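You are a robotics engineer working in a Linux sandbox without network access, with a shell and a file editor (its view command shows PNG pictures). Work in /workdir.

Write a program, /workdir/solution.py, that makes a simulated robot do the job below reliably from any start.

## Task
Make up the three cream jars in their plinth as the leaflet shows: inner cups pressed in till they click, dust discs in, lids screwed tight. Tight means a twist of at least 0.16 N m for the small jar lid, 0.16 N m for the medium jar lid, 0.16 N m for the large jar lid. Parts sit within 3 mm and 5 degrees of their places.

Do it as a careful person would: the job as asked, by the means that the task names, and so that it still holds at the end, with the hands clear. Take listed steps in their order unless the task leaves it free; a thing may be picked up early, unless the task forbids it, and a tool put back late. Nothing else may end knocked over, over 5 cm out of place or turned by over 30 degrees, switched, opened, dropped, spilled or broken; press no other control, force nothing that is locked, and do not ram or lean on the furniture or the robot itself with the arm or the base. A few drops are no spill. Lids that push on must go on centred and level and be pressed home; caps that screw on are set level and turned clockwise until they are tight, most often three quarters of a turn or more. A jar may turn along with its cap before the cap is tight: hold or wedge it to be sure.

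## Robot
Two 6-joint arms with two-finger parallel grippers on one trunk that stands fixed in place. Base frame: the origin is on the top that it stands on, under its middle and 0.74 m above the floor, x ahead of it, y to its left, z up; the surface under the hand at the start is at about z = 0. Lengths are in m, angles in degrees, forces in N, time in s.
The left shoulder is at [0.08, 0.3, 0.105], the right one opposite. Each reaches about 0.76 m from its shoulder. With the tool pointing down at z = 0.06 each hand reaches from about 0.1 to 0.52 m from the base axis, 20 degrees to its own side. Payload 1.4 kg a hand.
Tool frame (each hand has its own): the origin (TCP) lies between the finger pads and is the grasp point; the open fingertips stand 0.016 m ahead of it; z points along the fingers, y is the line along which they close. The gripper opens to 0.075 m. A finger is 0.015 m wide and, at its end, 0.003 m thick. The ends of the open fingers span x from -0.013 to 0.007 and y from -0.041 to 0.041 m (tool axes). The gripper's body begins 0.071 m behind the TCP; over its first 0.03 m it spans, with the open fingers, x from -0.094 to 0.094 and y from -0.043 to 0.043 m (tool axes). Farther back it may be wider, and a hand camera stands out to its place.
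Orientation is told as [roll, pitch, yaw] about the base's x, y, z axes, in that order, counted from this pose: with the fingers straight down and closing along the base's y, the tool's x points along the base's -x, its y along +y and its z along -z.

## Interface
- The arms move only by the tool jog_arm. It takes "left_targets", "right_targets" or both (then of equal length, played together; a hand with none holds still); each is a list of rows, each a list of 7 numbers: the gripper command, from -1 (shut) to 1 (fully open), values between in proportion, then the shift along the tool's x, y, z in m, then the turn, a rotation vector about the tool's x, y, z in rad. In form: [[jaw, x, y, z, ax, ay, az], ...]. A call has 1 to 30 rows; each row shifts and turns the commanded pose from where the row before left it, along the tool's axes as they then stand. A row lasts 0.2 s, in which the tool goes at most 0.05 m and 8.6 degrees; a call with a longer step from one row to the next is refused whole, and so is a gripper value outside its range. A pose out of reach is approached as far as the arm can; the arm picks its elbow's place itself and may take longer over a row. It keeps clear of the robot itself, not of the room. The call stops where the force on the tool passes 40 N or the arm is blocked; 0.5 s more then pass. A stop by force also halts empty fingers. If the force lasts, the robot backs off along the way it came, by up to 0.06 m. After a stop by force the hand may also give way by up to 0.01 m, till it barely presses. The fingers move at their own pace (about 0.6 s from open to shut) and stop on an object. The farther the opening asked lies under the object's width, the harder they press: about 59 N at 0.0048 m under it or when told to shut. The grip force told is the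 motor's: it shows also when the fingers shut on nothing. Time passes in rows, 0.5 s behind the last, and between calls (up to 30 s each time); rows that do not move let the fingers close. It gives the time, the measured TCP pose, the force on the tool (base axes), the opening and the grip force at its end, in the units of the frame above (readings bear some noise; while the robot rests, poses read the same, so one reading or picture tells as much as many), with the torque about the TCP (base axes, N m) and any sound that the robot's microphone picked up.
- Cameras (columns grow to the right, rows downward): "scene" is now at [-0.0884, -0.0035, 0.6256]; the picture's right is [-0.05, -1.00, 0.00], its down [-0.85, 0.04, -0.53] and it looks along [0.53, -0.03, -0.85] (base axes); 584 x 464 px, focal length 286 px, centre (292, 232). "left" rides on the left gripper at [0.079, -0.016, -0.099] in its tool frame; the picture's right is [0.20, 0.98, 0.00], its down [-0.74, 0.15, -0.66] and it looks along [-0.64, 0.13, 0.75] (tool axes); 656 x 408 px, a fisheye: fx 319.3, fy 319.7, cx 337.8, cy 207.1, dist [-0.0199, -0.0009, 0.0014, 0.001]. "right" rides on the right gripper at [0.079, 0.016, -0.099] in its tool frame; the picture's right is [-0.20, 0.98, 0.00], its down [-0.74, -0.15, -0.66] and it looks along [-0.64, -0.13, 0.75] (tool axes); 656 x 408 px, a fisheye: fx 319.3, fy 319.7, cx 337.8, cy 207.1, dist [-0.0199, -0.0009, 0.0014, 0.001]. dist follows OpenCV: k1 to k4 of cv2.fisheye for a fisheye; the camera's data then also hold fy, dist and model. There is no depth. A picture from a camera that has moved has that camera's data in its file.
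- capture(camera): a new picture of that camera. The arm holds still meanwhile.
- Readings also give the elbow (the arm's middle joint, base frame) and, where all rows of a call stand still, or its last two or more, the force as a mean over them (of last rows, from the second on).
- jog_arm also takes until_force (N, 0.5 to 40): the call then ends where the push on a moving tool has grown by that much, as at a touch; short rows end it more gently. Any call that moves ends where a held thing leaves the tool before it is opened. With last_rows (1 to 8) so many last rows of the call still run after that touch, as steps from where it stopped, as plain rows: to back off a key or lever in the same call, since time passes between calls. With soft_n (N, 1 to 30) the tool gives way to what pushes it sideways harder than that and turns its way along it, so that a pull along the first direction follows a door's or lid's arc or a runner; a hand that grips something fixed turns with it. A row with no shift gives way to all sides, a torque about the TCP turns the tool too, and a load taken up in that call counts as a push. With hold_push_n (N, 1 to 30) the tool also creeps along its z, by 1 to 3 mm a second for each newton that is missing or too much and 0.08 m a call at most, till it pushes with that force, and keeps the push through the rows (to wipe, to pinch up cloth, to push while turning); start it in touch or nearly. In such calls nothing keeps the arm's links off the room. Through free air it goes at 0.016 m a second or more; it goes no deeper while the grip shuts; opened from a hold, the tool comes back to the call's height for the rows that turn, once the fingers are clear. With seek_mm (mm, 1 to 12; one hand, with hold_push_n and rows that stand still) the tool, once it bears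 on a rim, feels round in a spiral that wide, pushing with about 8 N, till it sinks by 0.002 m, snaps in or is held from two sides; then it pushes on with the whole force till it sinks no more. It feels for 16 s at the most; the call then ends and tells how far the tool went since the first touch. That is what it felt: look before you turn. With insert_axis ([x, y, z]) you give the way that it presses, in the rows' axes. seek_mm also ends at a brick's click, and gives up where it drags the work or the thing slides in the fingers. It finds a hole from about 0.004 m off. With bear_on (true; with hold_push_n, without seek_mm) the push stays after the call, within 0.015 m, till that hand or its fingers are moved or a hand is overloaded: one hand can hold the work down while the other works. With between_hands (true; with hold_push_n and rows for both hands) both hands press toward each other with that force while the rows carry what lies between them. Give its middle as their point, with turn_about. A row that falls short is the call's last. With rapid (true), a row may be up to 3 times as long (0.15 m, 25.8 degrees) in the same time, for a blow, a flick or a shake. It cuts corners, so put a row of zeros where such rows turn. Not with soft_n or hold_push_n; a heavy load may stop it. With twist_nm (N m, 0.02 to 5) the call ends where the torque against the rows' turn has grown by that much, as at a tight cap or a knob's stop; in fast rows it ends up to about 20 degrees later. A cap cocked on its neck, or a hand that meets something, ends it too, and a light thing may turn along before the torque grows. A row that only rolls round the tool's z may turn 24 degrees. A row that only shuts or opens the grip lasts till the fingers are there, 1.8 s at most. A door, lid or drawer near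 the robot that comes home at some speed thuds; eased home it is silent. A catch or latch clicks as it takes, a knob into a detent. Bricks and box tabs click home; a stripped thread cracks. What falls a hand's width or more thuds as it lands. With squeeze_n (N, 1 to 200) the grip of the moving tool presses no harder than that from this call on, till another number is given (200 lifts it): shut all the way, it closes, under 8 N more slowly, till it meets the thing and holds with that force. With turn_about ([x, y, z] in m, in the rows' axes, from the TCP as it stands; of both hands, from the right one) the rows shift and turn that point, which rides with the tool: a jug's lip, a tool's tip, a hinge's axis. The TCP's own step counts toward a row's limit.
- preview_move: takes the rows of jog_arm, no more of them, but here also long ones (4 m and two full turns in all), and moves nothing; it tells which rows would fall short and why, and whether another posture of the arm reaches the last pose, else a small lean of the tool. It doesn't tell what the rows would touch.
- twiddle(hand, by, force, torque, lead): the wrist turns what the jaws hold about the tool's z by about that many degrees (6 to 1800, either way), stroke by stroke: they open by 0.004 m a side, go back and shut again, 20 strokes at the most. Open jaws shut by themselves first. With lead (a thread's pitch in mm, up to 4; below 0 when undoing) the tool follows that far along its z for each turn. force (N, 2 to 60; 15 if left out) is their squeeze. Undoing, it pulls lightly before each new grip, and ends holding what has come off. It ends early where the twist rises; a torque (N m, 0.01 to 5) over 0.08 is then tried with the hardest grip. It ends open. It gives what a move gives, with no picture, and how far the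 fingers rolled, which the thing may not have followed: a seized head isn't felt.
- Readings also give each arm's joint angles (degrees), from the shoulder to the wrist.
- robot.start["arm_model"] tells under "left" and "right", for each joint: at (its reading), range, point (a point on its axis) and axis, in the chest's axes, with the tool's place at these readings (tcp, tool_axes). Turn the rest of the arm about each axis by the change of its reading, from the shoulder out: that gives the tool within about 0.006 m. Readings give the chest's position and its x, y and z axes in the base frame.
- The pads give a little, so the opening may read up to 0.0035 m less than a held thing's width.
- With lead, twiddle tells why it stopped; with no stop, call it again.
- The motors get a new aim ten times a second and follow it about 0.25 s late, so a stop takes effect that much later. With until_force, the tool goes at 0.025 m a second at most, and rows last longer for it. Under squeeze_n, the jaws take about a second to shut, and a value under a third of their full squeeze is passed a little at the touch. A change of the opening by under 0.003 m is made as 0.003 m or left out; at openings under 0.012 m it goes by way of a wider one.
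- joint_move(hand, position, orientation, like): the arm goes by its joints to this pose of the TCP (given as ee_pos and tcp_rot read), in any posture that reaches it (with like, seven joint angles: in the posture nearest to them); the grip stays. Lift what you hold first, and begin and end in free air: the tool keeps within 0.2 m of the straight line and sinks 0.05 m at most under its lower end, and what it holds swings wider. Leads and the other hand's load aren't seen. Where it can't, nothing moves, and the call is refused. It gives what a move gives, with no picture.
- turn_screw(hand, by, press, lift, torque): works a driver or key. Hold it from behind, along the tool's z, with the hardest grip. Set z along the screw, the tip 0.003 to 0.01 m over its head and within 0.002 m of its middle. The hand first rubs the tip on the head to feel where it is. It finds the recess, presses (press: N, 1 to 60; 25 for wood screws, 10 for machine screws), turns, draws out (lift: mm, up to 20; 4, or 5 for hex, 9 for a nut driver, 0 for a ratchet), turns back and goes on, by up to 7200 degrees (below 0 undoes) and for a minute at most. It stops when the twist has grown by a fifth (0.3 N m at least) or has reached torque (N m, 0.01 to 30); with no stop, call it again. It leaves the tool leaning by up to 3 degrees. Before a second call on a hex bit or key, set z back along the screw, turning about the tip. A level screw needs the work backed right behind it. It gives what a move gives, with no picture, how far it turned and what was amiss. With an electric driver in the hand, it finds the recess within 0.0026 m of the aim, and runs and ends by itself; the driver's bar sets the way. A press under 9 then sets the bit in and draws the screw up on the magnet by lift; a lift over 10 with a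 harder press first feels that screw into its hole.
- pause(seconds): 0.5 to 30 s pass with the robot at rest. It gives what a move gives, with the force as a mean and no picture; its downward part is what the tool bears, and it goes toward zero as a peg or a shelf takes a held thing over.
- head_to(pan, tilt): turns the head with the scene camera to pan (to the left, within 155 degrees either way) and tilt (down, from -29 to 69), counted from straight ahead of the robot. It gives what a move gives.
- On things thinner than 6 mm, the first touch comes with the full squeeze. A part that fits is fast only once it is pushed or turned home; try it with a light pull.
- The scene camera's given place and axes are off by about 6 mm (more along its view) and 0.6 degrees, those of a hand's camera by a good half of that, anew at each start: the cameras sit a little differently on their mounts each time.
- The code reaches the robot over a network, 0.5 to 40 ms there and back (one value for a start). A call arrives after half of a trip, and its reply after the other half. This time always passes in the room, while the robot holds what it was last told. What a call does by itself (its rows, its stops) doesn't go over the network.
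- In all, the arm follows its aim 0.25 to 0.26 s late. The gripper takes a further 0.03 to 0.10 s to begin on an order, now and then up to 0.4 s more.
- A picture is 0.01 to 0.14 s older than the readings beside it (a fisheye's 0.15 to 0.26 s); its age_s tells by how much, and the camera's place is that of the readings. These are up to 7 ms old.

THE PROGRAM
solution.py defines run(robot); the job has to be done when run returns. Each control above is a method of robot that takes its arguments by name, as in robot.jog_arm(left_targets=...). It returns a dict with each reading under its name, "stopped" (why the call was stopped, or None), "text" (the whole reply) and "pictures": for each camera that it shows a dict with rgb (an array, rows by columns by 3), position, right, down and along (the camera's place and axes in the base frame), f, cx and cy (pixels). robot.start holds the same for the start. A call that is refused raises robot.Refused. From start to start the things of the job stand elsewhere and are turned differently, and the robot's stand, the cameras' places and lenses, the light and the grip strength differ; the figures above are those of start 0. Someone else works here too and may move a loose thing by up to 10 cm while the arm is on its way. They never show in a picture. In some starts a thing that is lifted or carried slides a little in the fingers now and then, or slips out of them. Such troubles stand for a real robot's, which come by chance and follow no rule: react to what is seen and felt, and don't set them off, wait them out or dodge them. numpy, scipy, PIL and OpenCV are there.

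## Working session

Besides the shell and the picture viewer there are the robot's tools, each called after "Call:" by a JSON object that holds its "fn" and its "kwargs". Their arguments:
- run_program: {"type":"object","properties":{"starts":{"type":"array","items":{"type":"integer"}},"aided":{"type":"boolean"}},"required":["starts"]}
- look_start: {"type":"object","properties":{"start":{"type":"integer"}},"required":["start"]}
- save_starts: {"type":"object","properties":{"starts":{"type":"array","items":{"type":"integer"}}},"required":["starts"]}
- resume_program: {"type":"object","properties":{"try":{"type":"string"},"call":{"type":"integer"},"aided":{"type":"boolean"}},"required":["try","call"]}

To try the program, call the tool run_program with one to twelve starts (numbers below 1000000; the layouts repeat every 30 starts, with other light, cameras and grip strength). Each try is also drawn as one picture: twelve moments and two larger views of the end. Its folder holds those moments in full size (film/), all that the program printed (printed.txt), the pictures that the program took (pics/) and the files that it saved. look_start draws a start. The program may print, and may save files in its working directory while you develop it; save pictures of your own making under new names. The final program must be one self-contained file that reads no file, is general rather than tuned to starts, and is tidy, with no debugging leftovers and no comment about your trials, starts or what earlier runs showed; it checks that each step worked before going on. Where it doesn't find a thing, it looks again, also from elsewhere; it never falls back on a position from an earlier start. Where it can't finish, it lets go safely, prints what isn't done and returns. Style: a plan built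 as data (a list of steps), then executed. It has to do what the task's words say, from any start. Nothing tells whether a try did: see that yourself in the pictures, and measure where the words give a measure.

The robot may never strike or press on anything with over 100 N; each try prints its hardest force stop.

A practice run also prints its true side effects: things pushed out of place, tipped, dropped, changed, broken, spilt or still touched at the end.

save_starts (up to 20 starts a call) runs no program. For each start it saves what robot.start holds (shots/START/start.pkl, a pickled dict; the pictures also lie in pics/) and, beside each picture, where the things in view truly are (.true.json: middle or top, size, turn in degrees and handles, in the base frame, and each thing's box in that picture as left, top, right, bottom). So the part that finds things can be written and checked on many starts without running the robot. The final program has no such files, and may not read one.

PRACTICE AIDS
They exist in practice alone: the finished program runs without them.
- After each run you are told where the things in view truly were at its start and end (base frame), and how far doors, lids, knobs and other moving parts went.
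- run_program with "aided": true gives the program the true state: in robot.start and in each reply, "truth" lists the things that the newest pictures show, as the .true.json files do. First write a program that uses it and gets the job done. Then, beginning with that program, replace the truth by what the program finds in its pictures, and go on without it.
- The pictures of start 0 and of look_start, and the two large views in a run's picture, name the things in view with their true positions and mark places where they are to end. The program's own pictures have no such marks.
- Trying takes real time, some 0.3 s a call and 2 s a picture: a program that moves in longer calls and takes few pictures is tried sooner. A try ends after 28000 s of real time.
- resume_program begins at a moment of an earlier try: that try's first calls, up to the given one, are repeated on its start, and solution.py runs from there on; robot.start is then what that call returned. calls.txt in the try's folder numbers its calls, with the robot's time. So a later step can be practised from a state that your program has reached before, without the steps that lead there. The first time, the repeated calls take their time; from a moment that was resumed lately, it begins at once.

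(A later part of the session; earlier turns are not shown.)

```bash
cd /workdir && cat src/e_bench.py src/f_search.py
```

```text
from d_arm import *
# ---------------------------------------------------------------- the parts and the bench

SIZES = {"small": 0.021, "medium": 0.025, "large": 0.029}      # half the width of a jar
HEIGHTS = {"jar": (0.038, 0.043, 0.046), "cup": (0.0345, 0.0395, 0.0425), "disc": (0.016,) * 3, "lid": (0.025,) * 3}
SHAPES = {"jar": jar_shape, "cup": cup_shape, "disc": disc_shape, "lid": lid_shape}
NAMES = {"jar": "outer jar", "cup": "inner cup", "disc": "dust disc", "lid": "jar lid"}


class Part:
    """A part's frame lies in the middle of its bottom."""

    def __init__(self, kind, size):
        self.kind, self.size, self.name = kind, size, f"{list(SIZES)[size]} {NAMES[kind]}"
        self.half, self.height = list(SIZES.values())[size], HEIGHTS[kind][size]
        self.shape = SHAPES[kind](self.half, self.height)
        self.period = {"jar": 90 * DEG, "disc": 180 * DEG}.get(kind)
        self.width = {"jar": 2 * self.half, "cup": 2 * self.half - 0.01, "disc": 0.0025, "lid": 2 * self.half}[kind]
        self.tips = self.height - {"jar": 0.022 + size / 1000, "cup": 0.008, "disc": 0.0068, "lid": 0.016}[kind]
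        self.squeeze = {"jar": 25, "cup": 10, "disc": 15, "lid": 35}[kind]
        self.colour = {"jar": PINK, "lid": GOLD}.get(kind, LIGHT).argmax()
        self.pose = None
        self.sure = False        # seen by a hand camera at that pose
        self.trace = None        # where it left a hand, till it has been looked for there
        self.home = False        # put in its place
        self.clicked = False
        self.presses = []        # the yaws at which a hand has pressed on it
        self.sweeps = 0

    @property
    def middle(self):
        return carry(self.pose, self.shape.middle)


def obstacle(*solids):
    return Shape(list(solids), [np.zeros((0, 19))])


MAST = obstacle(Ring(0, 0.055, 0, 0.03), Ring(0, 0.035, 0, 0.6))
# In the board's frame: other people's things lie to its left, and a wall stands to its right.
SURROUNDS = obstacle(
    Hull([(x, y, z) for front, side, z in ((0.012, 0.378, 0), (0.012, 0.378, 0.04), (0.06, 0.45, 0.12))
          for x in (front, 0.3) for y in (side, 0.7)]),
    box((-0.6, 0.4), (-0.8, -0.67), (0, 0.5)))


@functools.cache
def hand_points(opening):
    """Points on the outside of the hand."""
    levels = np.r_[TIP:-0.015:-0.005, -0.02:-0.07:-0.008]
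    sections = np.array([np.interp(-levels, -FINGER[:, 0], column) for column in FINGER.T]).T
    fingers = [(x, side * (opening / 2 + y), z) for z, (_, close, far, inner, outer) in zip(levels, sections)
               for x in np.linspace(close, far, 4) for y in (inner, outer) for side in (1, -1)]
    body = itertools.product(np.linspace(-0.094, 0.098, 9), np.linspace(-0.045, 0.045, 5), (-0.071, -0.12))
    wrist = [0.055 * heading(turn * DEG) + (-0.044, 0, z) for turn in range(0, 360, 45) for z in (-0.17, -0.22)]
    return np.array([*fingers, *body, *wrist])


class Bench:
    """What is known of where things are."""

    def __init__(self):
        self.plinth = self.board = None
        self.leaflet = None      # its shape and its pose
        self.parts = {(kind, size): Part(kind, size) for kind in SHAPES for size in range(3)}

    def loose(self):
        return [part for part in self.parts.values() if not part.home]

    def stack(self, part):
        """The parts of the same jar."""
        return [self.parts[kind, part.size] for kind in SHAPES]

    def placed(self, but=()):
        return [(part.shape, part.pose) for part in self.parts.values() if part.pose is not None and part not in but]

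    def things(self, but=()):
        return self.placed(but) + [(PLINTH, self.plinth)]

    def lay_out(self, plinth):
        """Starts from the plinth's place. The leaflet is taken to be wide until it has been seen."""
        self.plinth, self.board = plinth, plinth @ pose(p=(BOARD_SHIFT, 0, -PLINTH_TOP))
        self.leaflet = leaflet_shape(LEAFLET_HALF + 0.08, 0.015), self.board @ pose(p=LEAFLET_NEAR)

    def move_plinth(self, place):
        for part in self.parts.values():
            if part.home:
                part.pose = place @ inverse(self.plinth) @ part.pose
        self.plinth = place

    def on_plinth(self, points, margin=0.0):
        return (np.abs(carry(inverse(self.plinth), points)[..., :2]) - PLINTH_HALF).max(-1) < margin

    def in_leaflet(self, points):
        shape, place = self.leaflet
        return shape.gap(carry(inverse(place), points)).min() < -0.017

    def on_table(self, points):
        return (points[..., 0] > -0.06) & (np.abs(carry(inverse(self.board), points)[..., 1]) < 0.64)

    def off_board(self, points):
        """How far points lie outside the board's edge, along each of its axes."""
        return np.abs(carry(inverse(self.board), points)[..., :2]) - BOARD_HALF

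    def ground(self, points, margin=0.0):
        return np.where(self.off_board(points).max(-1) < margin, BOARD_TOP, 0.0)

    def clearance(self, points, but=()):
        """The least gap between these points and anything but the ground."""
        gaps = [0.05]
        for shape, place in [*self.things(but), self.leaflet, (SURROUNDS, self.board), (MAST, np.eye(4))]:
            close = np.linalg.norm(points - carry(place, shape.middle), axis=1) < shape.extent + 0.03
            if close.any():
                gaps.append(shape.gap(carry(inverse(place), points[close])).min())
        return min(gaps)

    def headroom(self, points):
        return (points[:, 2] - self.ground(points, 0.002)).min()

    def seat(self, part):
        """Where a part is to end."""
        jar = self.parts["jar", part.size]
        if part is jar:
            return self.plinth @ pose(p=(*POCKETS[part.size][:2], -POCKET_DEPTH))
        rise = {"cup": 0.0015 - part.height, "disc": 0.0015 - 0.0062, "lid": -0.0085}[part.kind]
        return jar.pose @ pose(p=UP * (jar.height + rise))
from e_bench import *
# ---------------------------------------------------------------- finding the plinth and the parts

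MAP_POINTS = np.insert(np.mgrid[-0.12:0.62:0.002, -0.62:0.62:0.002].transpose(1, 2, 0), 2, 0.025, axis=2)
# The support that bears a loose part out. A lid's wall mirrors what is round it, and so hardly shows.
FOUND = {"jar": 0.56, "cup": 0.56, "disc": 0.56, "lid": 0.48}
GLIMPSED = dict.fromkeys(FOUND, 0.35)      # and the support that makes a place worth a closer look
# The share of a part that shows its colour even so: a glare bleaches a lid, a cup's bore may lie in the dark.
FILLED = {"jar": 0.85, "cup": 0.55, "disc": 0.85, "lid": 0.35}
# The leans of a fallen part, in groups that are searched together, and the step from side to side.
FALLS = (((20, 42, 64), 20), ((87,), 10), ((106, 132, 156), 20))
SIGHT = 0.34         # how far a hand camera tells parts apart


def find_plinth(picture, blockers=()):
    """The plinth's pose from a picture of the whole bench, or None."""
    guesses = [pose(rot(UP * turn * DEG), (x, y, PLINTH_TOP))
               for x in (0.22, 0.32, 0.42) for y in np.arange(-0.2, 0.21, 0.1) for turn in range(-24, 25, 6)]

    def level(guess):
        return near(pose(rot(UP * bearing(guess[:3, 0])), (*guess[:2, 3], PLINTH_TOP)),
                    (0.02, 0.02, 0.0005), (0.001, 0.001, 0.1))

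    fit = picture.find(PLINTH, guesses, 0.06, level, blockers, keep=5)
    return flattened(fit.pose) if fit.support > 0.35 else None


def find_leaflet(picture, bench):
    """Notes the leaflet's pose from a picture of the whole bench, if it shows there."""
    usual = bench.board @ pose(p=LEAFLET_NEAR)
    guesses = [usual @ pose(rot(UP * turn * DEG), Y_AXIS * y)
               for y in np.arange(-0.12, 0.13, 0.04) for turn in (-4, 0, 4)]
    upright = near(usual, (0.01, 0.1, 0.001), (0.002, 0.002, 0.05))
    fit = picture.find(leaflet_shape(LEAFLET_HALF, 0.0), guesses, 0.03, lambda _: upright)
    if fit.support > 0.45 and fit.breadth > 0.12:
        bench.leaflet = leaflet_shape(LEAFLET_HALF, 0.016), fit.pose


def flattened(plinth):
    return pose(rot(UP * bearing(plinth[:3, 0])), (*plinth[:2, 3], PLINTH_TOP))


@functools.cache
def ring_filter(radius):
    y, x = np.mgrid[-20:21, -20:21]
    turn, weight = np.arctan2(y, x), np.exp(-0.5 * ((np.hypot(x, y) - radius) / 1.2) ** 2)
    waves = np.array([-np.cos(turn), -np.sin(turn), np.cos(2 * turn), np.sin(2 * turn)])
    return np.float32(waves * weight / weight.sum() / 2)


def shades(rgb):
    """The colour key of the parts that each pixel could belong to, or -1."""
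    red, green, blue = np.moveaxis(np.log(rgb + 12), -1, 0)
    return np.select([green - blue > 0.3, red - green > 0.17, (red > 4.1) & (red - green > -0.12)],
                     [GOLD.argmax(), PINK.argmax(), LIGHT.argmax()], -1)


def right_colour(picture, bench, part, place):
    """How fully (0 to 1) the picture fills a part's outline with its colour."""
    pixels = picture.edges(part.shape, place, bench.things([part]))[1]
    if len(pixels) < 8:
        return 0.0
    weights = shares(pixels)
    inside = [np.int32(pixels + (weights @ pixels - pixels) * share + 0.5) for share in (0.15, 0.45)]
    filled = np.mean([weights @ (shades(picture.rgb[at[:, 1], at[:, 0]]) == part.colour) for at in inside])
    return min(1.0, filled / FILLED[part.kind])


def blobs(picture, bench):
    """Roundish patches of about a part's size, the clearest first: their colours and places."""
    pixels = np.float32(picture.pixels(MAP_POINTS))
    overhead = cv2.remap(np.float32(picture.channels / picture.faint), pixels, None, cv2.INTER_LINEAR,
                         borderMode=cv2.BORDER_REPLICATE)
    rgb = cv2.remap(picture.rgb, pixels, None, cv2.INTER_LINEAR)
    colour, shade = shades(cv2.blur(rgb, (9, 9))), shades(rgb)
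    colour[cv2.blur(np.float32(shade == GOLD.argmax()), (17, 17)) > FILLED["lid"]] = GOLD.argmax()
    hollow = (colour < 0) & (cv2.blur(np.float32(shade == LIGHT.argmax()), (29, 29)) > 0.6)
    colour[hollow] = LIGHT.argmax()
    slopes = np.array(np.gradient(cv2.GaussianBlur(overhead, (0, 0), 0.8), axis=(1, 0)))
    x, y = slopes / (np.hypot(*slopes) + 0.4)
    planes, sign, roundness = (x, y, x * x - y * y, 2 * x * y), np.where(hollow, -1, 1)[..., None], 0.0
    for radius in (7, 8.5, 10, 11.5, 13, 14.5, 16):
        terms = [cv2.filter2D(plane, -1, kernel) for plane, kernel in zip(planes, ring_filter(radius))]
        roundness = np.maximum(roundness, sign * sum(terms[:2]) + sum(terms[2:]))
    score = np.take_along_axis(roundness, colour[..., None], 2)[..., 0] * (picture.covers(pixels) & (colour >= 0))
    peaks = (score == cv2.dilate(score, np.ones((15, 15)))) & (score > 0.14)
    order = np.argsort(-score[peaks])
    colours, points = colour[peaks][order], MAP_POINTS[peaks][order]
    shown = bench.on_table(points) & ~picture.hidden(points, [bench.leaflet], -0.01)
    return list(zip(colours[shown], points[shown]))


def landed(bench, part, R, point):
    """The pose of a part that is turned like this and let down over a point."""
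    place = pose(R, (*point[:2], 0.0)) @ pose(p=-part.shape.middle)
    corners = carry(place, part.shape.corners)
    floor = np.where(bench.on_plinth(corners) & bench.on_plinth(point), PLINTH_TOP, bench.ground(corners, -0.003))
    for other in bench.parts.values():
        if other.home:
            over_it = np.linalg.norm(corners[:, :2] - other.pose[:2, 3], axis=1) < other.half - 0.004
            floor = np.maximum(floor, over_it * (other.pose[2, 3] + other.height - 0.008 * (other.kind == "disc")))
    return shifted(place, UP * (floor - corners[:, 2]).max())


def spins(part, count=4):
    return [rot(UP * part.period * k / count) for k in range(count)] if part.period else [np.eye(3)]


def standing_turns(bench, part, point):
    """The ways a part may stand near a point, also on the board's edge."""
    leans = [np.zeros(3)]
    outside, local = bench.off_board(point), carry(inverse(bench.board), point)
    for axis in (0, 1):
        if abs(outside[axis]) < part.half + 0.012 and outside[1 - axis] < part.half + 0.012:
            leans += [np.cross(UP, bench.board[:3, axis]) * np.sign(local[axis]) * lean * DEG for lean in (12, 24)]
    return [rot(lean) @ spin for lean in leans for spin in spins(part)]


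def fallen_turns(leans, step):
    """Ways a part may have fallen: by these leans, to every side in about such steps."""
    return [rot(UP * side) @ rot(X_AXIS * lean) for lean in np.radians(leans)
            for side in np.linspace(0, 2 * np.pi, round(360 / step * np.sin(lean)), endpoint=False)]


def first_rest(picture, bench, part, point):
    """Where the line of sight through a point first comes as low as a part may rest."""
    eye = picture.camera[:3, 3]
    for height in np.arange(0.09, point[2], -0.004):
        spot = eye + (point - eye) * (height - eye[2]) / (point[2] - eye[2])
        if bench.on_plinth(spot) and carry(landed(bench, part, np.eye(3), spot), part.shape.middle)[2] > height:
            return spot
    return point


def resting(bench, part, guess):
    """A prior: about this pose, with the part's lowest point on the ground."""
    about = near(guess, 0.01, 10 * DEG)
    if bench.on_plinth(carry(guess, part.shape.middle)):
        return about

    def prior(place):
        corners = carry(place, part.shape.corners)
        return np.r_[about(place), (corners[:, 2] - bench.ground(corners, -0.003)).min() / 0.0015]
    return prior


def shows_through(picture, bench, part, place):
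    """Whether the picture shows edges of the plinth and its contents that a part at this place would hide."""
    fixed = [(other.shape, other.pose) for other in bench.parts.values() if other.home and other is not part]
    points, pixels, normals, keys, _ = picture.edges(Group([(PLINTH, bench.plinth), *fixed]), np.eye(4))
    behind = picture.hidden(points, [(part.shape, place)], -0.0004)
    if behind.sum() < 15:
        return False
    offsets, clear = picture.measure(pixels[behind], normals[behind], keys[behind], 1.5)
    return np.mean(clear * np.exp(-0.5 * offsets ** 2)) > 0.38


def follow_up(picture, bench, part, guesses, reach, keep=2):
    """Fits a resting part by its edges."""
    fit = picture.find(part.shape, guesses, reach, lambda guess: resting(bench, part, guess),
                       bench.things([part]), keep)
    fit.support = min(fit.support, 3.5 * fit.breadth)
    return fit


def refind(picture, bench, part, guesses, reach, keep=2):
    """The same, with its support cut down where the picture puts it in doubt."""
    fit = follow_up(picture, bench, part, guesses, reach, keep)
    fit.support *= min(right_colour(picture, bench, part, fit.pose), fit.count / 40)
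    if (bench.in_leaflet(carry(fit.pose, part.shape.corners))
            or bench.on_plinth(fit.pose[:3, 3], 0.02) and shows_through(picture, bench, part, fit.pose)):
        fit.support = 0.0
    return fit


def recognise(picture, bench, part, point):
    """Fits a part near a point, as it usually stands or lies."""
    falls = fallen_turns([40 if part.kind == "disc" else 87], 30)
    standing, fallen = (refind(picture, bench, part, [landed(bench, part, R, point) for R in turns], 0.02)
                        for turns in (standing_turns(bench, part, point), falls))
    return fallen if fallen.evidence > standing.evidence + 10 and fallen.support > standing.support + 0.05 else standing


def scrutinise(picture, bench, part, point):
    """Fits a part near a point, however it lies."""
    standing, fits = standing_turns(bench, part, point), []
    upturned = [R @ rot(X_AXIS * np.pi) for R in standing]
    nudges = [turned(np.eye(4), rot(heading(side * DEG) * lean * DEG) @ spin, part.shape.middle)
              for lean, sides in ((0, [0]), (12, range(0, 360, 60))) for side in sides for spin in spins(part)]
    for turns in [standing, upturned, *itertools.starmap(fallen_turns, FALLS)]:
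        rough = follow_up(picture, bench, part, [landed(bench, part, R, point) for R in turns], 0.02, 5).pose
        fits.append(refind(picture, bench, part, [rough @ nudge for nudge in nudges], 0.006, 3))
    if part.pose is not None:
        fits.append(refind(picture, bench, part, [part.pose], 0.003))
    return max(fits, key=lambda fit: fit.count * fit.support ** 0.5 + 4 * (abs(fit.pose[2, 2]) > 0.99))


def in_view(picture, bench, part, place):
    return (np.linalg.norm(place[:3, 3] - picture.camera[:3, 3]) < SIGHT - 0.03
            and picture.edges(part.shape, place, bench.things([part]))[4] > 0.8)


def survey(picture, bench, loose, wanted=None):
    """Brings the loose parts in a hand camera's picture up to date, and gives those that it shows.

    The wanted part is sought with more care, and on the plinth too."""
    shown, hints = [], [(part.colour, part.trace) for part in loose if part.trace is not None]
    for part in loose:
        if part.pose is not None and in_view(picture, bench, part, part.pose):
            fit = refind(picture, bench, part, [part.pose], 0.01) if part.sure else None
            if fit and fit.support > FOUND[part.kind]:
                part.pose = fit.pose
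                shown.append(part)
            else:
                hints.append((part.colour, part.middle))
                part.pose, part.sure = None, False
    if any(part.pose is None for part in loose):
        patches = hints + [(colour, point) for colour, point in blobs(picture, bench)
                           if np.linalg.norm(point - picture.camera[:3, 3]) < SIGHT]
        beside = [(colour, point) for colour, point in patches if not bench.on_plinth(point, -0.004)]
        found = seek(picture, bench, [part for part in loose if not part.sure], beside, recognise, 3)
        if wanted in found:
            wanted.pose = scrutinise(picture, bench, wanted, wanted.middle).pose
        elif wanted and wanted.pose is None:
            patches = [(colour, spot) for colour, point in patches if colour == wanted.colour
                       for spot in (point, first_rest(picture, bench, wanted, point))]
            found += seek(picture, bench, [wanted], patches, scrutinise, 7)
        for part in found:
            part.sure = True
        shown += found
    return shown


def seek(picture, bench, sought, patches, method, spare, least=FOUND):
    """Matches parts with the patches of a picture that no other part accounts for; gives those matched."""
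    known = [part for part in bench.parts.values() if part.pose is not None and part not in sought and not part.home]
    kept, matches = {part: part.pose for part in sought}, []
    for part in sought:
        part.pose = None
    for colour in {part.colour for part in sought if kept[part] is None}:
        parts, points = [part for part in sought if part.colour == colour], []
        for shade, point in patches:
            if (shade == colour and all(np.linalg.norm(point[:2] - other[:2]) > 0.012 for other in points)
                    and all(np.linalg.norm(point - other.middle) > other.half + 0.008
                            for other in known if other.colour == colour)):
                points.append(point)
        fits = [[method(picture, bench, part, point) for point in points[:len(parts) + spare]] for part in parts]
        matches += assign(parts, fits, [least[part.kind] + 0.1 * (kept[part] is not None) for part in parts])
    for part in sought:
        part.pose = kept[part]
    for part, fit in matches:
        part.pose = fit.pose
    return [part for part, _ in matches]


def assign(parts, fits, least):
    """Gives each part at most one of its fits, and no two parts the same place."""
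    worth = np.array([[fit.count * (fit.support - bar) * (fit.view > 0.65) for fit in row]
                      for row, bar in zip(fits, least)]).clip(0)
    for first, second in itertools.combinations(range(worth.shape[1]), 2):
        best = worth.argmax(0)
        a, b = (carry(fits[best[k]][k].pose, parts[best[k]].shape.middle) for k in (first, second))
        if np.linalg.norm(a - b) < 0.028 and worth[:, second].any():
            for row, values in zip(fits, worth):
                if values[second] > values[first]:
                    row[first], values[first] = row[second], values[second]
                values[second] = 0
    return [(parts[i], fits[i][j]) for i, j in zip(*linear_sum_assignment(-worth)) if worth[i, j] > 0]
```

```bash
cd /workdir && cat src/g_moves.py src/h_grasps.py
```

```text
from f_search import *
# ---------------------------------------------------------------- getting about

TRAVEL_HEIGHT = 0.13
TRAVEL_GAP = 0.012
TUCKS = ((0, 100, 70, 90), (-28, 116, 77, 90))      # the middle joints with the hand drawn in, and far in


def over(point, yaw, height):
    return pose(rot(UP * yaw) @ TOOL_DOWN, (point[0], point[1], height))


def yaw_of(tool):
    return bearing(np.cross(tool[:3, 1], UP))


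def backed(tool, distance):
    return tool @ pose(p=-UP * distance)


def hand_and_load(arm):
    """Points on the hand and on what it holds, in the tool's frame."""
    points = hand_points(round(arm.opening, 3))
    return points if arm.held is None else np.vstack([points, carry(arm.grip, arm.held.shape.corners)])


def nearly(arm, goal, pivot=None, margin=JOINT_MARGIN):
    """The pose, turned no more than the arm needs to reach it, or None."""
    azimuth = arm.azimuth(goal[:3, 3])
    easy = over(goal[:3, 3], azimuth + np.clip(wrap(yaw_of(goal) - azimuth), -80 * DEG, 80 * DEG), goal[2, 3])
    for share in (0, 0.25, 0.5, 1):
        found = arm.leaned(between(goal, easy, share), pivot, margin=margin)
        if found is not None:
            return found
    return None


def aloft(arm, goal):
    """The pose at travelling height over a goal, or None."""
    height = max(TRAVEL_HEIGHT, 0.094 + hand_and_load(arm)[:, 2].max())
    if goal[2, 3] > height - 0.002:
        return nearly(arm, goal)
    return nearly(arm, shifted(goal, UP * (height - goal[2, 3])), margin=2.5 * DEG)


def tucked(joints, tuck):
    """The posture with the hand drawn in and up."""
    return np.r_[joints[0], np.radians(tuck), joints[5]]


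def clear_way(arm, bench, goal):
    """Whether a pose is near by, with nothing in the straight way to it."""
    here, points = arm.tool, hand_and_load(arm)
    step = pose_step(inverse(here) @ goal)
    if np.linalg.norm(step[:3]) > 0.12 or np.linalg.norm(step[3:]) > 45 * DEG:
        return False
    marks = [between(here, goal, share) for share in np.linspace(0, 1, 9)[1:]]
    return all(arm.reaches(mark, 0.0) and bench.clearance(carry(mark, points)) > 0.008 for mark in marks)


def swing_route(arm, bench, first, last, wary):
    """Joint angles along the freest way between two postures, drawing the hand in if need be."""
    detours = [[]] + [[tucked(end, tuck) for end in ends]
                      for tuck in TUCKS for ends in ([first], [last], [first, last])]
    points, routes = hand_and_load(arm), []
    for by_way_of in detours[-1:] if wary else detours:
        marks = [first, *by_way_of, last]
        route = [a + (b - a) * share for a, b in zip(marks, marks[1:])
                 for share in np.linspace(0, 1, 2 + int(np.abs(b - a).max() / (7 * DEG)))[1:]]
        lacking = [DEG - arm.chain.room(joints, arm.opening) for joints in route[:-1]]
        if bench.plinth is not None:
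            lacking += [10 * (TRAVEL_GAP - bench.clearance(carry(arm.chain.true(joints), points)))
                        for joints in route[:-1]]
        routes.append((np.sum(np.clip(lacking, 0, None) ** 2), route))
        if routes[-1][0] == 0:
            break
    return min(routes, key=lambda entry: entry[0])[1]


def swing_over(arm, bench, goal):
    """Goes up, and over everything to a pose at travelling height."""
    last = arm.joints_for(goal)
    for attempt in range(3):
        if attempt == 2:
            arm.take_posture(tucked(arm.joints, TUCKS[-1]))
        above = aloft(arm, arm.tool)
        first = arm.joints if above is None else arm.joints_for(above)
        route = [first, *swing_route(arm, bench, first, last, attempt > 0)]
        if above is not None and arm.tool[2, 3] < TRAVEL_HEIGHT - 0.03:
            arm.draw(above)
        arm.trim = np.eye(4)
        if arm.follow([arm.chain.read(joints) for joints in route])["stopped"]:
            raise Trouble("the arm met something on its way")
        if np.abs(arm.joints - last).max() < 14 * DEG:
            if np.abs(arm.joints - last).max() > 2 * DEG:
                arm.glide(goal)
            return
    raise Trouble("the arm does not get there")


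def travel(arm, bench, goal):
    """Goes to a pose: straight where that is free, else over everything and down."""
    if goal is None or bench.plinth is None or not clear_way(arm, bench, goal):
        above = None if goal is None else aloft(arm, goal)
        if above is None:
            raise Trouble("a place is out of reach")
        swing_over(arm, bench, above)
        if above[2, 3] < goal[2, 3] + 0.002:
            return
    if arm.glide(goal, 0.7)["stopped"]:
        raise Trouble("the hand met something on its way")
    if np.linalg.norm(arm.miss(goal)[0]) > 0.03:
        raise Trouble("the hand does not get there")


def withdraw(arm, clear, further=0.02):
    """Draws the tool back along its axis until it is clear of a part, and then a little further."""
    for distance, go in ((clear, arm.draw), (further, arm.glide)):
        goal = arm.leaned(backed(arm.tool, distance), carry(arm.tool, UP * (TIP - distance)))
        go(backed(arm.tool, distance) if goal is None else goal)


def park(arm, bench):
    """Draws the hand in and swings it as far to its own side as there is room."""
    for out in arm.sign * np.array([62, 50, 38, 26]) * DEG:
        goal = arm.leaned(over(arm.base + 0.19 * heading(out), out, 0.15))
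        if bench.plinth is not None and bench.clearance(carry(goal, hand_points(OPEN))) > 0.035:
            break
    if np.linalg.norm(arm.tool[:3, 3] - goal[:3, 3]) > 0.025:
        travel(arm, bench, goal)


def lookout(arm, point, yaw=None):
    """A pose at travelling height from which the hand camera sees a point well, or None."""
    yaws = [arm.azimuth(point)] if yaw is None else [yaw, arm.azimuth(point)]
    for yaw, drawn_in in itertools.product(yaws, (0, 0.04, 0.08, 0.12, -0.04, -0.08)):
        spot = point - drawn_in * heading(arm.azimuth(point))
        goal = arm.leaned(over(spot, yaw, TRAVEL_HEIGHT + 0.004), np.r_[spot[:2], 0.02], 24 * DEG)
        if goal is not None:
            return goal
    return None


# ---------------------------------------------------------------- looking with a hand camera


def snap(arm, bench):
    """Takes a picture with the hand camera, placed by the plinth where that is in view."""
    arm.take(arm.robot.pause(seconds=0.5))
    picture = Picture(arm.robot.capture(camera=arm.side)["pictures"][arm.side], arm.tool @ arm.chain.mount())
    mount_picture(arm, picture)
    fit = sight_plinth(picture, bench, rough=len(arm.chain.views) < 3)
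    if fit is not None:
        anchor(arm, bench, inverse(picture.camera) @ fit.pose, fit)
        mount_picture(arm, picture)
    return picture


def mount_picture(arm, picture):
    tool = arm.tool
    picture.camera, picture.blockers = tool @ arm.chain.mount(), [(hand_shape(round(arm.opening, 3)), tool)]
    if arm.held:
        picture.blockers.append((arm.held.shape, tool @ arm.grip))


def sight_plinth(picture, bench, rough):
    """Fits the plinth, together with the jars that stand in it; gives None where too little shows."""
    jars = [part for part in bench.parts.values() if part.home and part.kind == "jar"]
    shape = Group([(PLINTH, np.eye(4))] + [(jar.shape, inverse(bench.plinth) @ bench.seat(jar)) for jar in jars])
    others = bench.placed(jars)
    if len(picture.edges(shape, bench.plinth, others)[0]) < 45:
        return None
    for reach, turns, least, count in [(0.006, [0], 0.45, 32), (0.04, np.arange(-10.5, 11, 3.5), 0.5, 55)][rough:]:
        guesses = [bench.plinth @ pose(rot(UP * turn * DEG)) for turn in turns]
        fit = picture.find(shape, guesses, reach, lambda guess: near(guess, 0.02, 0.1), others)
        if fit.support > least and fit.count > count and fit.breadth > 0.06:
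            return picture.fit(shape, fit.pose, near(fit.pose, 0.02, 0.1), others, (2, 1.5))
    return None


def anchor(arm, bench, seen, fit):
    """Squares the arm's calibration with a sight of the plinth, or notes that the plinth has moved.

    Once the arm is calibrated, a sight that disagrees counts only if it is clear and at the right height."""
    chain, joints, info = arm.chain, arm.joints + arm.play, fit.info

    def amiss(slack):
        step = pose_step(inverse(bench.plinth) @ chain.true(joints) @ chain.mount() @ seen)
        return np.linalg.solve(info + np.diag((slack * VIEW_SPREAD) ** -2), info @ step)

    step = amiss(np.array([20, 20, 2, 2, 2, 20]))
    calibrated, apart = len(chain.views) >= CALIBRATION_VIEWS - 2, max(np.hypot(*step[:2]), 0.18 * abs(step[5]))
    if calibrated and (abs(step[2]) > 0.004 or (apart > 0.004 and fit.support < 0.58)):
        return
    if calibrated and apart > 0.008:
        bench.move_plinth(bench.plinth @ step_pose(step * [1, 1, 0, 0, 0, 1]))
    elif all(np.linalg.norm(joints - old[0]) > 12 * DEG for old in chain.views):
        chain.learn_plinth(joints, seen, info, bench.plinth)
    arm.trim = bench.plinth @ inverse(step_pose(amiss(np.array([4, 4, 2, 2, 2, 4])))) @ inverse(bench.plinth)


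def study_fingers(arm, data):
    """Finds where the camera sits on the hand from its picture of the empty fingers."""
    picture = Picture(data, arm.chain.told_mount)
    guesses = [pose(p=UP * z) for z in (-0.006, -0.003, 0, 0.003, 0.006)]
    fit = picture.find(hand_shape(round(arm.opening, 4)), guesses, 0.01, lambda _: near(np.eye(4), 0.004, 0.25 * DEG))
    if fit.support > 0.6:
        arm.chain.learn_fingers(inverse(picture.camera) @ fit.pose, fit.info)
    return fit.support > 0.6


def study_grip(arm, picture):
    """Finds how the held part sits in the fingers; tells whether it could."""
    part, tool = arm.held, arm.tool
    picture.blockers, bite = picture.blockers[:1], UP * (TIP - BITE)

    def pinched(guess):
        about = near(guess, 0.003, 5 * DEG)

        def prior(place):
            grip = inverse(tool) @ place
            return np.r_[about(place), (grip[:3, 3] + grip[:3, 2] * part.tips)[1] / 0.001, grip[1, 2] / (2 * DEG)]
        return prior

    def search(reach, turns):
        guesses = [tool @ turned(arm.grip, rot(Y_AXIS * turn * DEG), bite) for turn in turns]
        return picture.find(part.shape, guesses, reach, pinched)

    fit = search(0.004, [0])
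    if fit.support < 0.6:
        fit = max(fit, search(0.012, range(-40, 41, 10)), key=lambda other: other.support + 0.05 * (other is fit))
    unmoved = np.linalg.norm(pose_step(inverse(tool @ arm.grip) @ fit.pose)[:3]) < 0.0015
    if fit.support > 0.42:
        arm.grip = inverse(tool) @ fit.pose
    mount_picture(arm, picture)
    return fit.support > (0.3 if unmoved else 0.42)


def calibration_poses(arm, bench):
    """Poses that show the plinth and differ as much as they can."""
    lens, choices = Lens(arm.robot.start["pictures"][arm.side]), []
    pockets = carry(bench.plinth, [(x, y, 0) for x, y, _ in POCKETS])
    grid = itertools.product((-25, 0, 25), (0.2, 0.28, 0.36, 0.43), range(-100, 101, 25), (0, 15))
    for turn, radius, roll, lean in grid:
        azimuth = arm.azimuth(pockets[1]) + turn * DEG
        goal = over(arm.base + radius * heading(azimuth), azimuth + roll * DEG, TRAVEL_HEIGHT + 0.005)
        goal = turned(goal, rot(np.cross(heading(azimuth), UP) * lean * DEG), goal[:3, 3])
        pixels = lens.project(carry(inverse(goal @ arm.chain.mount()), pockets))
        if (lens.covers(pixels, 35).all() and pixels[:, 1].mean() < 170 and arm.reaches(goal, 4 * DEG)
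                and bench.clearance(carry(goal, hand_and_load(arm))) > 0.03):
            choices.append((arm.joints_for(goal), goal))
    chosen = sorted(choices, key=lambda choice: np.linalg.norm(choice[0] - arm.chain.home))[:1]
    weights = np.array([2, 2, 2, 2, 2, 0.7])
    while len(chosen) < min(CALIBRATION_VIEWS, len(choices)):
        chosen.append(max(choices, key=lambda c: min(np.linalg.norm(weights * (c[0] - old[0])) for old in chosen)))
    return [goal for _, goal in chosen[:1] + sorted(chosen[1:], key=lambda choice: choice[0][5])]
from g_moves import *
# ---------------------------------------------------------------- choosing grasps and places

MOST_TILT = 41 * DEG         # of the tool
# How far over its seat a part begins to enter.
ENTRY = {"jar": lambda part: POCKET_DEPTH, "cup": lambda part: part.height - 0.0015,
         "disc": lambda part: 0.0062, "lid": lambda part: 0.01}


@dataclass
class Grasp:
    arm: Arm
    hold: np.ndarray         # the tool's pose in the part's frame
    settled: np.ndarray      # the same once the fingers have squared the part up
    span: float              # the part's width between the fingers
    opening: float
    direct: bool             # whether the part can go to its seat like this


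def hold_pose(part, yaw, pitch=0.0, roll=0.0, by_rim=False):
    height = (0.0025 if by_rim else part.tips) + BITE
    if abs(pitch) > 110 * DEG:
        height = 0.004 if by_rim else 0.01
    elif part.kind == "disc":
        height += 0.004 * abs(np.sin(pitch)) + 0.005 * abs(np.sin(roll))
    R = rot(UP * yaw) @ TOOL_DOWN @ rot(Y_AXIS * pitch) @ rot(X_AXIS * roll)
    return backed(pose(R, UP * height), TIP - BITE)


def depth(part, hold):
    """How far the tool must draw back for its tips to be clear of the part."""
    return TIP - carry(inverse(hold), part.shape.corners)[:, 2].min()


def just_clear(arm, part, hold, tool, margin=2 * JOINT_MARGIN):
    """The tool's pose with its tips just clear of the part that it is to take, or None."""
    clear = depth(part, hold) + 0.005
    return arm.leaned(backed(tool, clear), carry(tool, UP * (TIP - clear)), 18 * DEG, margin)


def way_down(part, grasp):
    """The tool's poses over a part: for a last look, just clear of it, and round it. None where out of reach."""
    arm, tool = grasp.arm, part.pose @ grasp.hold
    return (nearly(arm, backed(tool, depth(part, grasp.hold) + 0.02), tool[:3, 3]),
            just_clear(arm, part, grasp.hold, tool), tool)


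def free_room(bench, tool, opening, but, backs=(0.0, 0.015)):
    """The least gap to other things as the hand comes down on a pose."""
    points = [carry(backed(tool, back), hand_points(round(opening, 3))) for back in backs]
    return min(bench.headroom(points[0]) + 0.004, *(bench.clearance(there, but) for there in points))


def holds(part):
    """Ways to take a part as (yaw, pitch, roll, by its rim), in groups from the best to the worst.

    A disc is taken by its tab, unless that is out of reach or the disc lies on it."""
    round_yaws, pitches = np.arange(0, 359, 15), (0, 8, 16, 24, 32)
    if part.kind == "disc":
        styles = [((0, 180), pitch, roll, False) for pitch in pitches for roll in (0, 8, 16)]
        styles += [(round_yaws, pitch, 0, True) for pitch in (0, 12, 24)]
        styles += [((90, 270), pitch, roll, True) for pitch in (116, 120, 124, 155) for roll in (0, 8, 16)]
    else:
        yaws, rolls = ((0, 90, 180, 270), (0, 8, 16)) if part.kind == "jar" else (round_yaws, (0,))
        styles = [(yaws, pitch, roll, False)
                  for pitch in (*pitches, 40, 52, 58, 70, 90, 105, 120, 142, 148, 160, 180) for roll in rolls]
    for yaws, pitch, roll, by_rim in sorted(styles, key=lambda style: style[1] + 1.5 * style[2] + 26 * style[3]):
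        yield [(yaw * DEG, p * DEG, r * DEG, by_rim) for yaw in yaws for p in {pitch, -pitch} for r in {roll, -roll}]


@dataclass
class Shun:
    """A grasp not to try again, nor those within some turn of it. With no arm, just a place to avoid."""
    arm: Arm
    tool: np.ndarray
    turn: float = 20 * DEG

    def covers(self, arm, tool):
        step = pose_step(inverse(self.tool) @ tool)
        return arm is self.arm and np.linalg.norm(step[:3]) < 0.03 and np.linalg.norm(step[3:]) < self.turn


def best_grasp(arm, bench, part, place, shunned=(), least=0.003, margin=2 * JOINT_MARGIN):
    """The best way for an arm to take a part that lies at a place, with its cost, or None."""
    found = []
    for rank, group in enumerate(holds(part)):
        for yaw, pitch, roll, by_rim in group:
            hold = hold_pose(part, yaw, pitch, roll, by_rim)
            tool, span = place @ hold, 2 * part.half - 0.01 if by_rim else part.width
            slant = angle(tool[:3, 2], -UP)
            if slant > MOST_TILT or any(shun.covers(arm, tool) for shun in shunned):
                continue
            joints = arm.joints_for(tool)
            if (arm.chain.room(joints, span + 0.012) < margin
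                    or not arm.reaches(backed(tool, min(0.02, depth(part, hold))), margin / 2)
                    or just_clear(arm, part, hold, tool) is None):
                continue
            for slack in (0.018, 0.012):
                opening = min(OPEN, span + slack)
                room, spare = free_room(bench, tool, opening, [part]), arm.chain.room(joints, opening)
                if room > least:
                    cost = (rank + 400 * max(0, 0.009 - room) + 0.4 * abs(joints[5]) + 60 * (0.018 - slack)
                            + 0.3 * abs(joints[5] - arm.joints[5]) + 12 * max(0, 7 * DEG - spare) + slant)
                    settled = hold_pose(part, yaw, pitch, 0.0, by_rim)
                    found.append((cost, Grasp(arm, hold, settled, span, opening, pitch == 0 and not by_rim)))
                if room > 0.009:
                    break
        if found and min(cost for cost, _ in found) < rank + 2:
            break
    return min(found, key=lambda entry: entry[0], default=None)


def tool_at_seat(bench, part, grip, yaw, rise=0.0):
    return bench.seat(part) @ pose(rot(UP * yaw), UP * rise) @ inverse(grip)


def seating(arm, bench, part, grip):
    """The best turn at which an arm brings a part to its seat, with its cost, or None."""
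    found = []
    for yaw in np.arange(0, 359, 90 if part.kind == "jar" else 10) * DEG:
        seated, entering = (tool_at_seat(bench, part, grip, yaw, rise) for rise in (0, ENTRY[part.kind](part) + 0.003))
        if not arm.reaches(seated):
            continue
        able = arm.leaned(entering, carry(entering, grip[:3, 3]), 6 * DEG)
        room = free_room(bench, seated, part.width + 0.01, bench.stack(part), (0.0,))
        if able is not None and room > 0.001:
            joints = arm.joints_for(able)
            roll = abs(joints[5] - 95 * DEG) if part.kind == "lid" else 0.2 * abs(joints[5])
            found.append((roll + 60 * angle(able[:3, 2], entering[:3, 2]) + 400 * max(0, 0.008 - room)
                          + 12 * max(0, 7 * DEG - arm.chain.room(joints)), yaw))
    return min(found, default=None)


def free_spots(bench, part, arm, taker, avoided):
    """Some flat places with room for a part that both arms reach, the best first.

    A pale part shows better on the board than beside it."""
    ring = np.array([1.3 * part.half * heading(turn * DEG) + UP * z
                     for turn in range(0, 360, 30) for z in (0.012, 0.025)])
    found, spots, pale = [], [], part.colour == LIGHT.argmax()
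    for x, y in itertools.product(np.arange(0.08, 0.47, 0.008), np.arange(-0.36, 0.361, 0.015)):
        spot, beyond = np.array([x, y, 0.0]), bench.off_board((x, y, 0.0)).max()
        radii = [np.linalg.norm(spot - other.base) for other in (arm, taker)]
        flat = not -0.018 < beyond < 1.3 * part.half + 0.003
        if (flat and min(radii) > 0.22 and radii[0] < 0.44 and radii[1] < 0.5 and np.hypot(x, y) > 0.12
                and all(np.linalg.norm((spot - other)[:2]) > 0.04 for other in avoided)):
            room = bench.clearance(spot + ring, [part])
            if room > 0.006:
                found.append((max(0, 0.04 - room) + 0.5 * max(0, max(radii) - 0.36) + 0.03 * abs(x - 0.22)
                              + max(0, part.half + 0.008 - abs(beyond)) + 0.015 * (pale and beyond > 0), spot))
    for _, spot in sorted(found, key=lambda entry: entry[0]):
        if len(spots) < 20 and all(np.linalg.norm(spot - other) > 0.024 for other in spots):
            spots.append(spot)
    return spots


def come_to_rest(bench, part, place):
    """The pose that a part falls to when it is let go of there."""
    lean = tilt(place)
    if lean < (95 if part.kind == "disc" else 30) * DEG:
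        lean = 0.0
    elif lean < 130 * DEG:
        lean = 90 * DEG
    fall = rot(unit(np.cross(UP, place[:3, 2])) * (lean - tilt(place)))
    return landed(bench, part, fall @ place[:3, :3], carry(place, part.shape.middle))


def laying(arm, bench, spot, slant, upright):
    """The tool's poses that put the held part down on a spot, the best first."""
    part, grip, found = arm.held, arm.grip, []
    for yaw in np.arange(0, 359, 20) * DEG:
        R = over(spot, yaw, 0)[:3, :3] @ rot(Y_AXIS * slant) @ grip[:3, :3]
        tool = landed(bench, part, swing(R[:, 2], UP) @ R if upright else R, spot) @ inverse(grip)
        joints = arm.joints_for(shifted(tool, UP * 0.02))
        spare = min(arm.chain.room(there, arm.span + 0.016) for there in (joints, arm.joints_for(tool)))
        if spare > JOINT_MARGIN:
            room = free_room(bench, tool, arm.span + 0.014, [part])
            if room > 0.004:
                found.append((400 * max(0, 0.012 - room) + 0.4 * abs(joints[5] - arm.joints[5])
                              + 6 * max(0, 10 * DEG - spare), tool))
    return [tool for _, tool in sorted(found, key=lambda entry: entry[0])]


def outlook(taker, bench, part, place):
    """How well an arm can go on with a part at a place.

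    0: it can't take it; 1: it can; 2: it can take it square or right it further; 3: even if it rolls a little."""
    def gain(turn):
        _, grasp = best_grasp(taker, bench, part, turned(place, rot(UP * turn), middle)) or (None, None)
        return 0 if grasp is None else 1 + (grasp.direct or angle(grasp.hold[:3, 2], -UP) < tilt(place) - 27 * DEG)

    middle = carry(place, part.shape.middle)
    if (plain := gain(0.0)) < 2:
        return plain
    return 2 + (tilt(place) < 30 * DEG or gain(-20 * DEG) == gain(20 * DEG) == 2)


def setting_down(arm, bench, taker, spots):
    """The tool's pose that puts the held part down as upright as can be, and with the best outlook, or None."""
    part, grip = arm.held, arm.grip
    pitch = np.arctan2(grip[0, 2], -grip[2, 2])
    best, chosen = -1, None
    for lean in np.radians((0, 10, 20, 78, 84, 90, 155) if part.kind == "disc" else (0, 10, 20, 90, 100, 110, 180)):
        slant = pitch - np.sign(pitch) * lean
        if abs(slant) > MOST_TILT or (best >= 0 and lean > 130 * DEG) or (best >= 2 and lean > 85 * DEG):
            continue
        for tool in itertools.chain.from_iterable(laying(arm, bench, spot, slant, lean == 0) for spot in spots):
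            worth = outlook(taker, bench, part, come_to_rest(bench, part, tool @ grip))
            if worth > best:
                best, chosen = worth, tool
            if best == 3:
                return chosen
    return chosen


def roll_range(arm, axis, height):
    """The longest run of yaws, in clockwise order, at which the upright tool reaches a point."""
    yaws = arm.azimuth(axis) + np.arange(120, -121, -5) * DEG
    groups = itertools.groupby(yaws, lambda yaw: arm.reaches(over(axis, yaw, height), 2 * DEG))
    return max((list(group) for able, group in groups if able), key=len, default=[])
```

```bash
cd /workdir && cat src/i_cell.py
```

```text
from h_grasps import *
# ---------------------------------------------------------------- finding, taking and putting down

MOST_SWEEPS = 2


class Cell:
    """The robot at its bench. One arm works at a time, while the other is parked."""

    def __init__(self, robot):
        self.robot, self.bench = robot, Bench()
        self.troubles = (Trouble, robot.Refused, np.linalg.LinAlgError)
        self.arms = [Arm(robot, side) for side in ("left", "right")]
        self.decoys, self.shunned = [], []      # places that held nothing, grasps that failed
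        self.misses = 0                         # close looks in a row that did not show the part

    def go(self, arm, goal):
        for other in self.arms:
            if other is not arm:
                park(other, self.bench)
        travel(arm, self.bench, goal)

    def scene(self):
        for arm in self.arms:
            park(arm, self.bench)
        data = self.robot.capture(camera="scene")["pictures"]["scene"]
        return Picture(data, camera_pose(data))

    def overview(self):
        """Looks in a picture of the whole bench for the parts that no hand camera has placed."""
        bench, picture = self.bench, self.scene()
        sought = [part for part in bench.loose() if not part.sure]
        for part in sought:
            part.pose = None
        patches = [(colour, point) for colour, point in blobs(picture, bench) if not bench.on_plinth(point, -0.004)
                   and not any(arm.masks(picture.camera[:3, 3], point) for arm in self.arms)
                   and all(np.linalg.norm(point[:2] - decoy[:2]) > 0.02 for decoy in self.decoys)]
        seek(picture, bench, sought, patches, recognise, 8, GLIMPSED)

    def check_plinth(self):
        """Looks whether the plinth has been moved."""
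        picture, plinth = self.scene(), self.bench.plinth
        if picture.fit(PLINTH, plinth, near(plinth, 0.004, DEG), self.bench.placed()).support < 0.3:
            found = find_plinth(picture)
            if found is not None:
                self.bench.move_plinth(found)

    def go_open(self, arm, goal):
        self.go(arm, goal)
        if arm.jaw < OPEN:
            arm.spread(OPEN)

    def sees(self, arm, part):
        return part in survey(snap(arm, self.bench), self.bench, self.bench.loose(), part)

    def confirm(self, arm, part, goal):
        """Looks at a part from a pose. A place where the hand camera does not get to see it is given up."""
        spot = part.middle
        try:
            self.go_open(arm, goal)
            self.sees(arm, part)
        finally:
            if not part.sure:
                self.decoys.append(spot)
                part.pose = None
        return part.sure

    def nearest(self, point):
        return min(self.arms, key=lambda arm: np.linalg.norm(point - arm.base))

    def nearest_hand(self, point):
        return min(self.arms, key=lambda arm: np.linalg.norm(point - arm.tool[:3, 3]))

    def look_over(self, spot):
        """Brings the nearer hand camera to bear on a place; gives the arm, or None where it can't."""
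        arm = self.nearest(spot)
        goal = lookout(arm, spot) if self.bench.on_table(spot) else None
        if goal is None or self.bench.clearance(carry(goal, hand_and_load(arm))) < TRAVEL_GAP:
            return None
        self.go_open(arm, goal)
        return arm

    def look_for(self, part, spots):
        for spot in spots:
            arm = self.look_over(spot)
            if arm and self.sees(arm, part):
                return

    def sweep(self, part):
        """Looks for a part all over the bench with the hand cameras."""
        spots = [carry(self.bench.plinth, (-0.02, y, 0)) for y in (0.08, -0.08)]
        for arm in self.arms:
            spots += [arm.base + radius * heading(-arm.sign * turn * DEG) for radius, turns in
                      ((0.36, (-35, -5, 25, 55, 75)), (0.17, (85, 45, 0, -45))) for turn in turns]
        part.sweeps += 1
        self.look_for(part, spots if part.sweeps <= MOST_SWEEPS else [])
        if part.pose is None:
            self.decoys.clear()
            raise Trouble("it is nowhere to be seen")

    def seaters(self, part):
        """The arms that can put a part in its place, the best first."""
        grip, seat = inverse(hold_pose(part, 0.0)), self.bench.seat(part)[:3, 3]
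        options = [(seating(arm, self.bench, part, grip), arm) for arm in self.arms]
        costs = {arm: option[0] + 20 * np.linalg.norm(seat - arm.base) for option, arm in options if option}
        if not costs:
            raise Trouble("its place is out of reach")
        return [arm for arm in sorted(costs, key=costs.get) if costs[arm] < min(costs.values()) + 1.5]

    def choose(self, part, seaters, favourite=None, present=None):
        """The best grasp by either arm, or None. The arm that is present has the benefit of the doubt."""
        for least in (0.003, -0.001):
            options = [best_grasp(arm, self.bench, part, part.pose, self.shunned, least,
                                  JOINT_MARGIN * (1 if arm is present else 2)) for arm in self.arms]
            options = [(cost + 4 * (grasp.arm not in seaters or not grasp.direct)
                        - 2 * (grasp.arm is present) - 8 * (grasp.arm is favourite), grasp)
                       for cost, grasp in filter(None, options)]
            if options:
                return min(options, key=lambda option: option[0])[1]
        return None

    def choose_here(self, part, seaters, favourite, arm):
        """The same with a hand over the part: its fingers are set, and the robot has agreed to its grasp."""
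        while (grasp := self.choose(part, seaters, favourite, arm)) and grasp.arm is arm:
            if abs(arm.jaw - grasp.opening) > 0.001:
                arm.spread(grasp.opening)
            if arm.allows([goal for goal in way_down(part, grasp) if goal is not None]):
                break
            self.shunned.append(Shun(arm, part.pose @ grasp.hold, 10 * DEG))
        return grasp

    def approach(self, part, seaters, favourite=None):
        """Brings a hand just over a part that it has seen from there; gives the grasp, or None if there is none."""
        if part.pose is None and part.trace is not None:
            self.look_for(part, [part.trace])
        part.trace = None
        for attempt in range(6):
            if part.pose is None and attempt < 4:
                self.overview()
            if part.pose is None:
                self.sweep(part)
            spot, grasp = part.middle, self.choose(part, seaters, favourite)
            arm = grasp.arm if grasp else self.nearest(spot)
            if not self.confirm(arm, part, lookout(arm, spot, grasp and yaw_of(part.pose @ grasp.hold))):
                continue
            grasp = self.choose_here(part, seaters, favourite, arm)
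            if grasp is None:
                return None
            if grasp.arm is not arm:
                favourite = grasp.arm
            elif np.linalg.norm(part.middle - spot) < 0.04 and self.poise(part, grasp):
                return grasp
        raise Trouble("it is never where it was seen")

    def poise(self, part, grasp):
        """Looks at a part from close over its grasp; tells whether it is still there."""
        arm, before, (viewpoint, _, tool) = grasp.arm, part.pose, way_down(part, grasp)
        self.go(arm, viewpoint)
        picture = snap(arm, self.bench)
        fit = follow_up(picture, self.bench, part, [part.pose], 0.006)
        if (fit.support < FOUND[part.kind] - 0.06 or fit.count < 30
                or np.linalg.norm(fit.pose[:3, 3] - before[:3, 3]) > 0.012):
            self.misses += 1
            if self.misses % 2 == 0:
                self.shunned.append(Shun(arm, tool))
            part.pose, part.sure = None, False
            survey(picture, self.bench, self.bench.loose(), part)
            return False
        spin = 0.0 if part.period else rotvec(before[:3, :3].T @ fit.pose[:3, :3])[2]
        part.pose, self.misses = fit.pose @ pose(rot(-UP * spin)), 0
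        return True

    def take(self, part, grasp):
        """Shuts the poised hand on a part and lifts it."""
        arm, tool, bite = grasp.arm, part.pose @ grasp.hold, UP * (TIP - BITE)
        clear = depth(part, grasp.hold) + 0.005
        self.shunned.append(Shun(arm, tool))
        above = just_clear(arm, part, grasp.hold, tool, DEG)
        if above is None:
            raise Trouble("it is out of reach")
        arm.glide(above, 0.5)
        arm.settle(above, 0.0012, bite, 0.003, tries=4)
        if not arm.feel_to(tool, bite, 10):
            withdraw(arm, clear)
            raise Trouble("the fingers met something on the way down")
        arm.settle(tool, 0.0012, bite, 0.001, tries=5)
        arm.shut(part.squeeze)
        if not grasp.span - 0.0075 < arm.opening < grasp.span + 0.004 or arm.opening < 0.0012:
            arm.spread(grasp.opening)
            withdraw(arm, clear)
            raise Trouble("the fingers did not shut on it")
        self.shunned.pop()
        self.decoys.clear()
        arm.held, arm.grip, arm.span, part.pose, part.sure = part, inverse(grasp.settled), grasp.span, None, False
        lifted = arm.leaned(shifted(arm.tool, UP * 0.04))
        arm.draw(shifted(arm.tool, UP * 0.04) if lifted is None else lifted)

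    def see_hold(self, arm):
        """Takes a picture and finds the held part in it; gives the picture and whether it was found."""
        arm.check_hold()
        picture = snap(arm, self.bench)
        arm.check_hold()
        return picture, study_grip(arm, picture)

    def release(self, arm, slack=0.012):
        part, clear = arm.held, depth(arm.held, inverse(arm.grip)) + 0.004
        part.pose, arm.held = arm.tool @ arm.grip, None
        arm.spread(arm.span + slack)
        arm.still(2)
        withdraw(arm, clear)

    def spot_for(self, arm, taker):
        """The tool's pose that puts the held part on a free place where the taker can get it."""
        for avoided in ([shun.tool[:3, 3] for shun in self.shunned], []):
            tool = setting_down(arm, self.bench, taker, free_spots(self.bench, arm.held, arm, taker, avoided))
            if tool is not None:
                return tool
        raise Trouble("there is no free place to put it down")

    def set_down(self, arm, taker):
        part, tool = arm.held, self.spot_for(arm, taker)
        self.go(arm, nearly(arm, shifted(tool, UP * 0.07), carry(tool, arm.grip[:3, 3])))
        picture, _ = self.see_hold(arm)
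        survey(picture, self.bench, [other for other in self.bench.loose() if other.pose is not None])
        tool = self.spot_for(arm, taker)
        self.go(arm, arm.leaned(shifted(tool, UP * 0.02)))
        arm.check_hold()
        arm.glide(shifted(tool, UP * 0.004), 0.3)
        gaps = [np.inf, np.inf]
        while True:
            gaps.append(self.bench.headroom(carry(arm.tool @ arm.grip, part.shape.corners)))
            if gaps[-1] < 0.001 or gaps[-1] > gaps[-3] - 0.0015:
                break
            arm.glide(tool, 0.3, until_force=8)
        if gaps[-1] > 0.008:
            self.shunned.append(Shun(None, tool))
            raise Trouble("it does not come down on the bench")
        self.release(arm, 0.016)
        part.pose = come_to_rest(self.bench, part, part.pose)
        part.sure = taker is not arm and angle(arm.grip[:3, 2], -UP) < 15 * DEG

    def make_room(self, part):
        """Moves away the loose part that stands closest to one that no hand can get at."""
        self.shunned.clear()
        apart = {other: np.linalg.norm(other.middle - part.middle) for other in self.bench.loose()
                 if other is not part and other.pose is not None}
        other = min(apart, key=apart.get, default=None)
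        grasp = self.approach(other, self.arms) if other and apart[other] < 0.08 else None
        if grasp is None:
            raise Trouble("no hand can get at it")
        self.shunned.append(Shun(None, other.pose))
        self.take(other, grasp)
        self.see_hold(grasp.arm)
        self.set_down(grasp.arm, grasp.arm)

    def fetch(self, part):
        """Gets a part square into a hand that can put it in its place, and gives that arm."""
        seaters, handed_to = self.seaters(part), None
        for _ in range(6):
            grasp = self.approach(part, seaters, handed_to)
            if grasp is None:
                self.make_room(part)
                continue
            arm = grasp.arm
            self.take(part, grasp)
            _, seen = self.see_hold(arm)
            if seen and arm in seaters and grasp.span == part.width and angle(arm.grip[:3, 2], -UP) < 7 * DEG:
                return arm
            handed_to = None if arm in seaters else seaters[0]
            self.set_down(arm, handed_to or arm)
        raise Trouble("it would not sit square in the hand")

    def let_go(self):
        """Leaves both hands empty, open and clear of the work."""
        for arm, _ in itertools.product(self.arms, range(3)):
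            with contextlib.suppress(*self.troubles):
                if arm.held is not None:
                    arm.check_hold()
                    self.set_down(arm, arm)
        for arm in self.arms:
            with contextlib.suppress(*self.troubles):
                if arm.tool[2, 3] < TRAVEL_HEIGHT - 0.03:
                    withdraw(arm, 0.02, 0.01)
```

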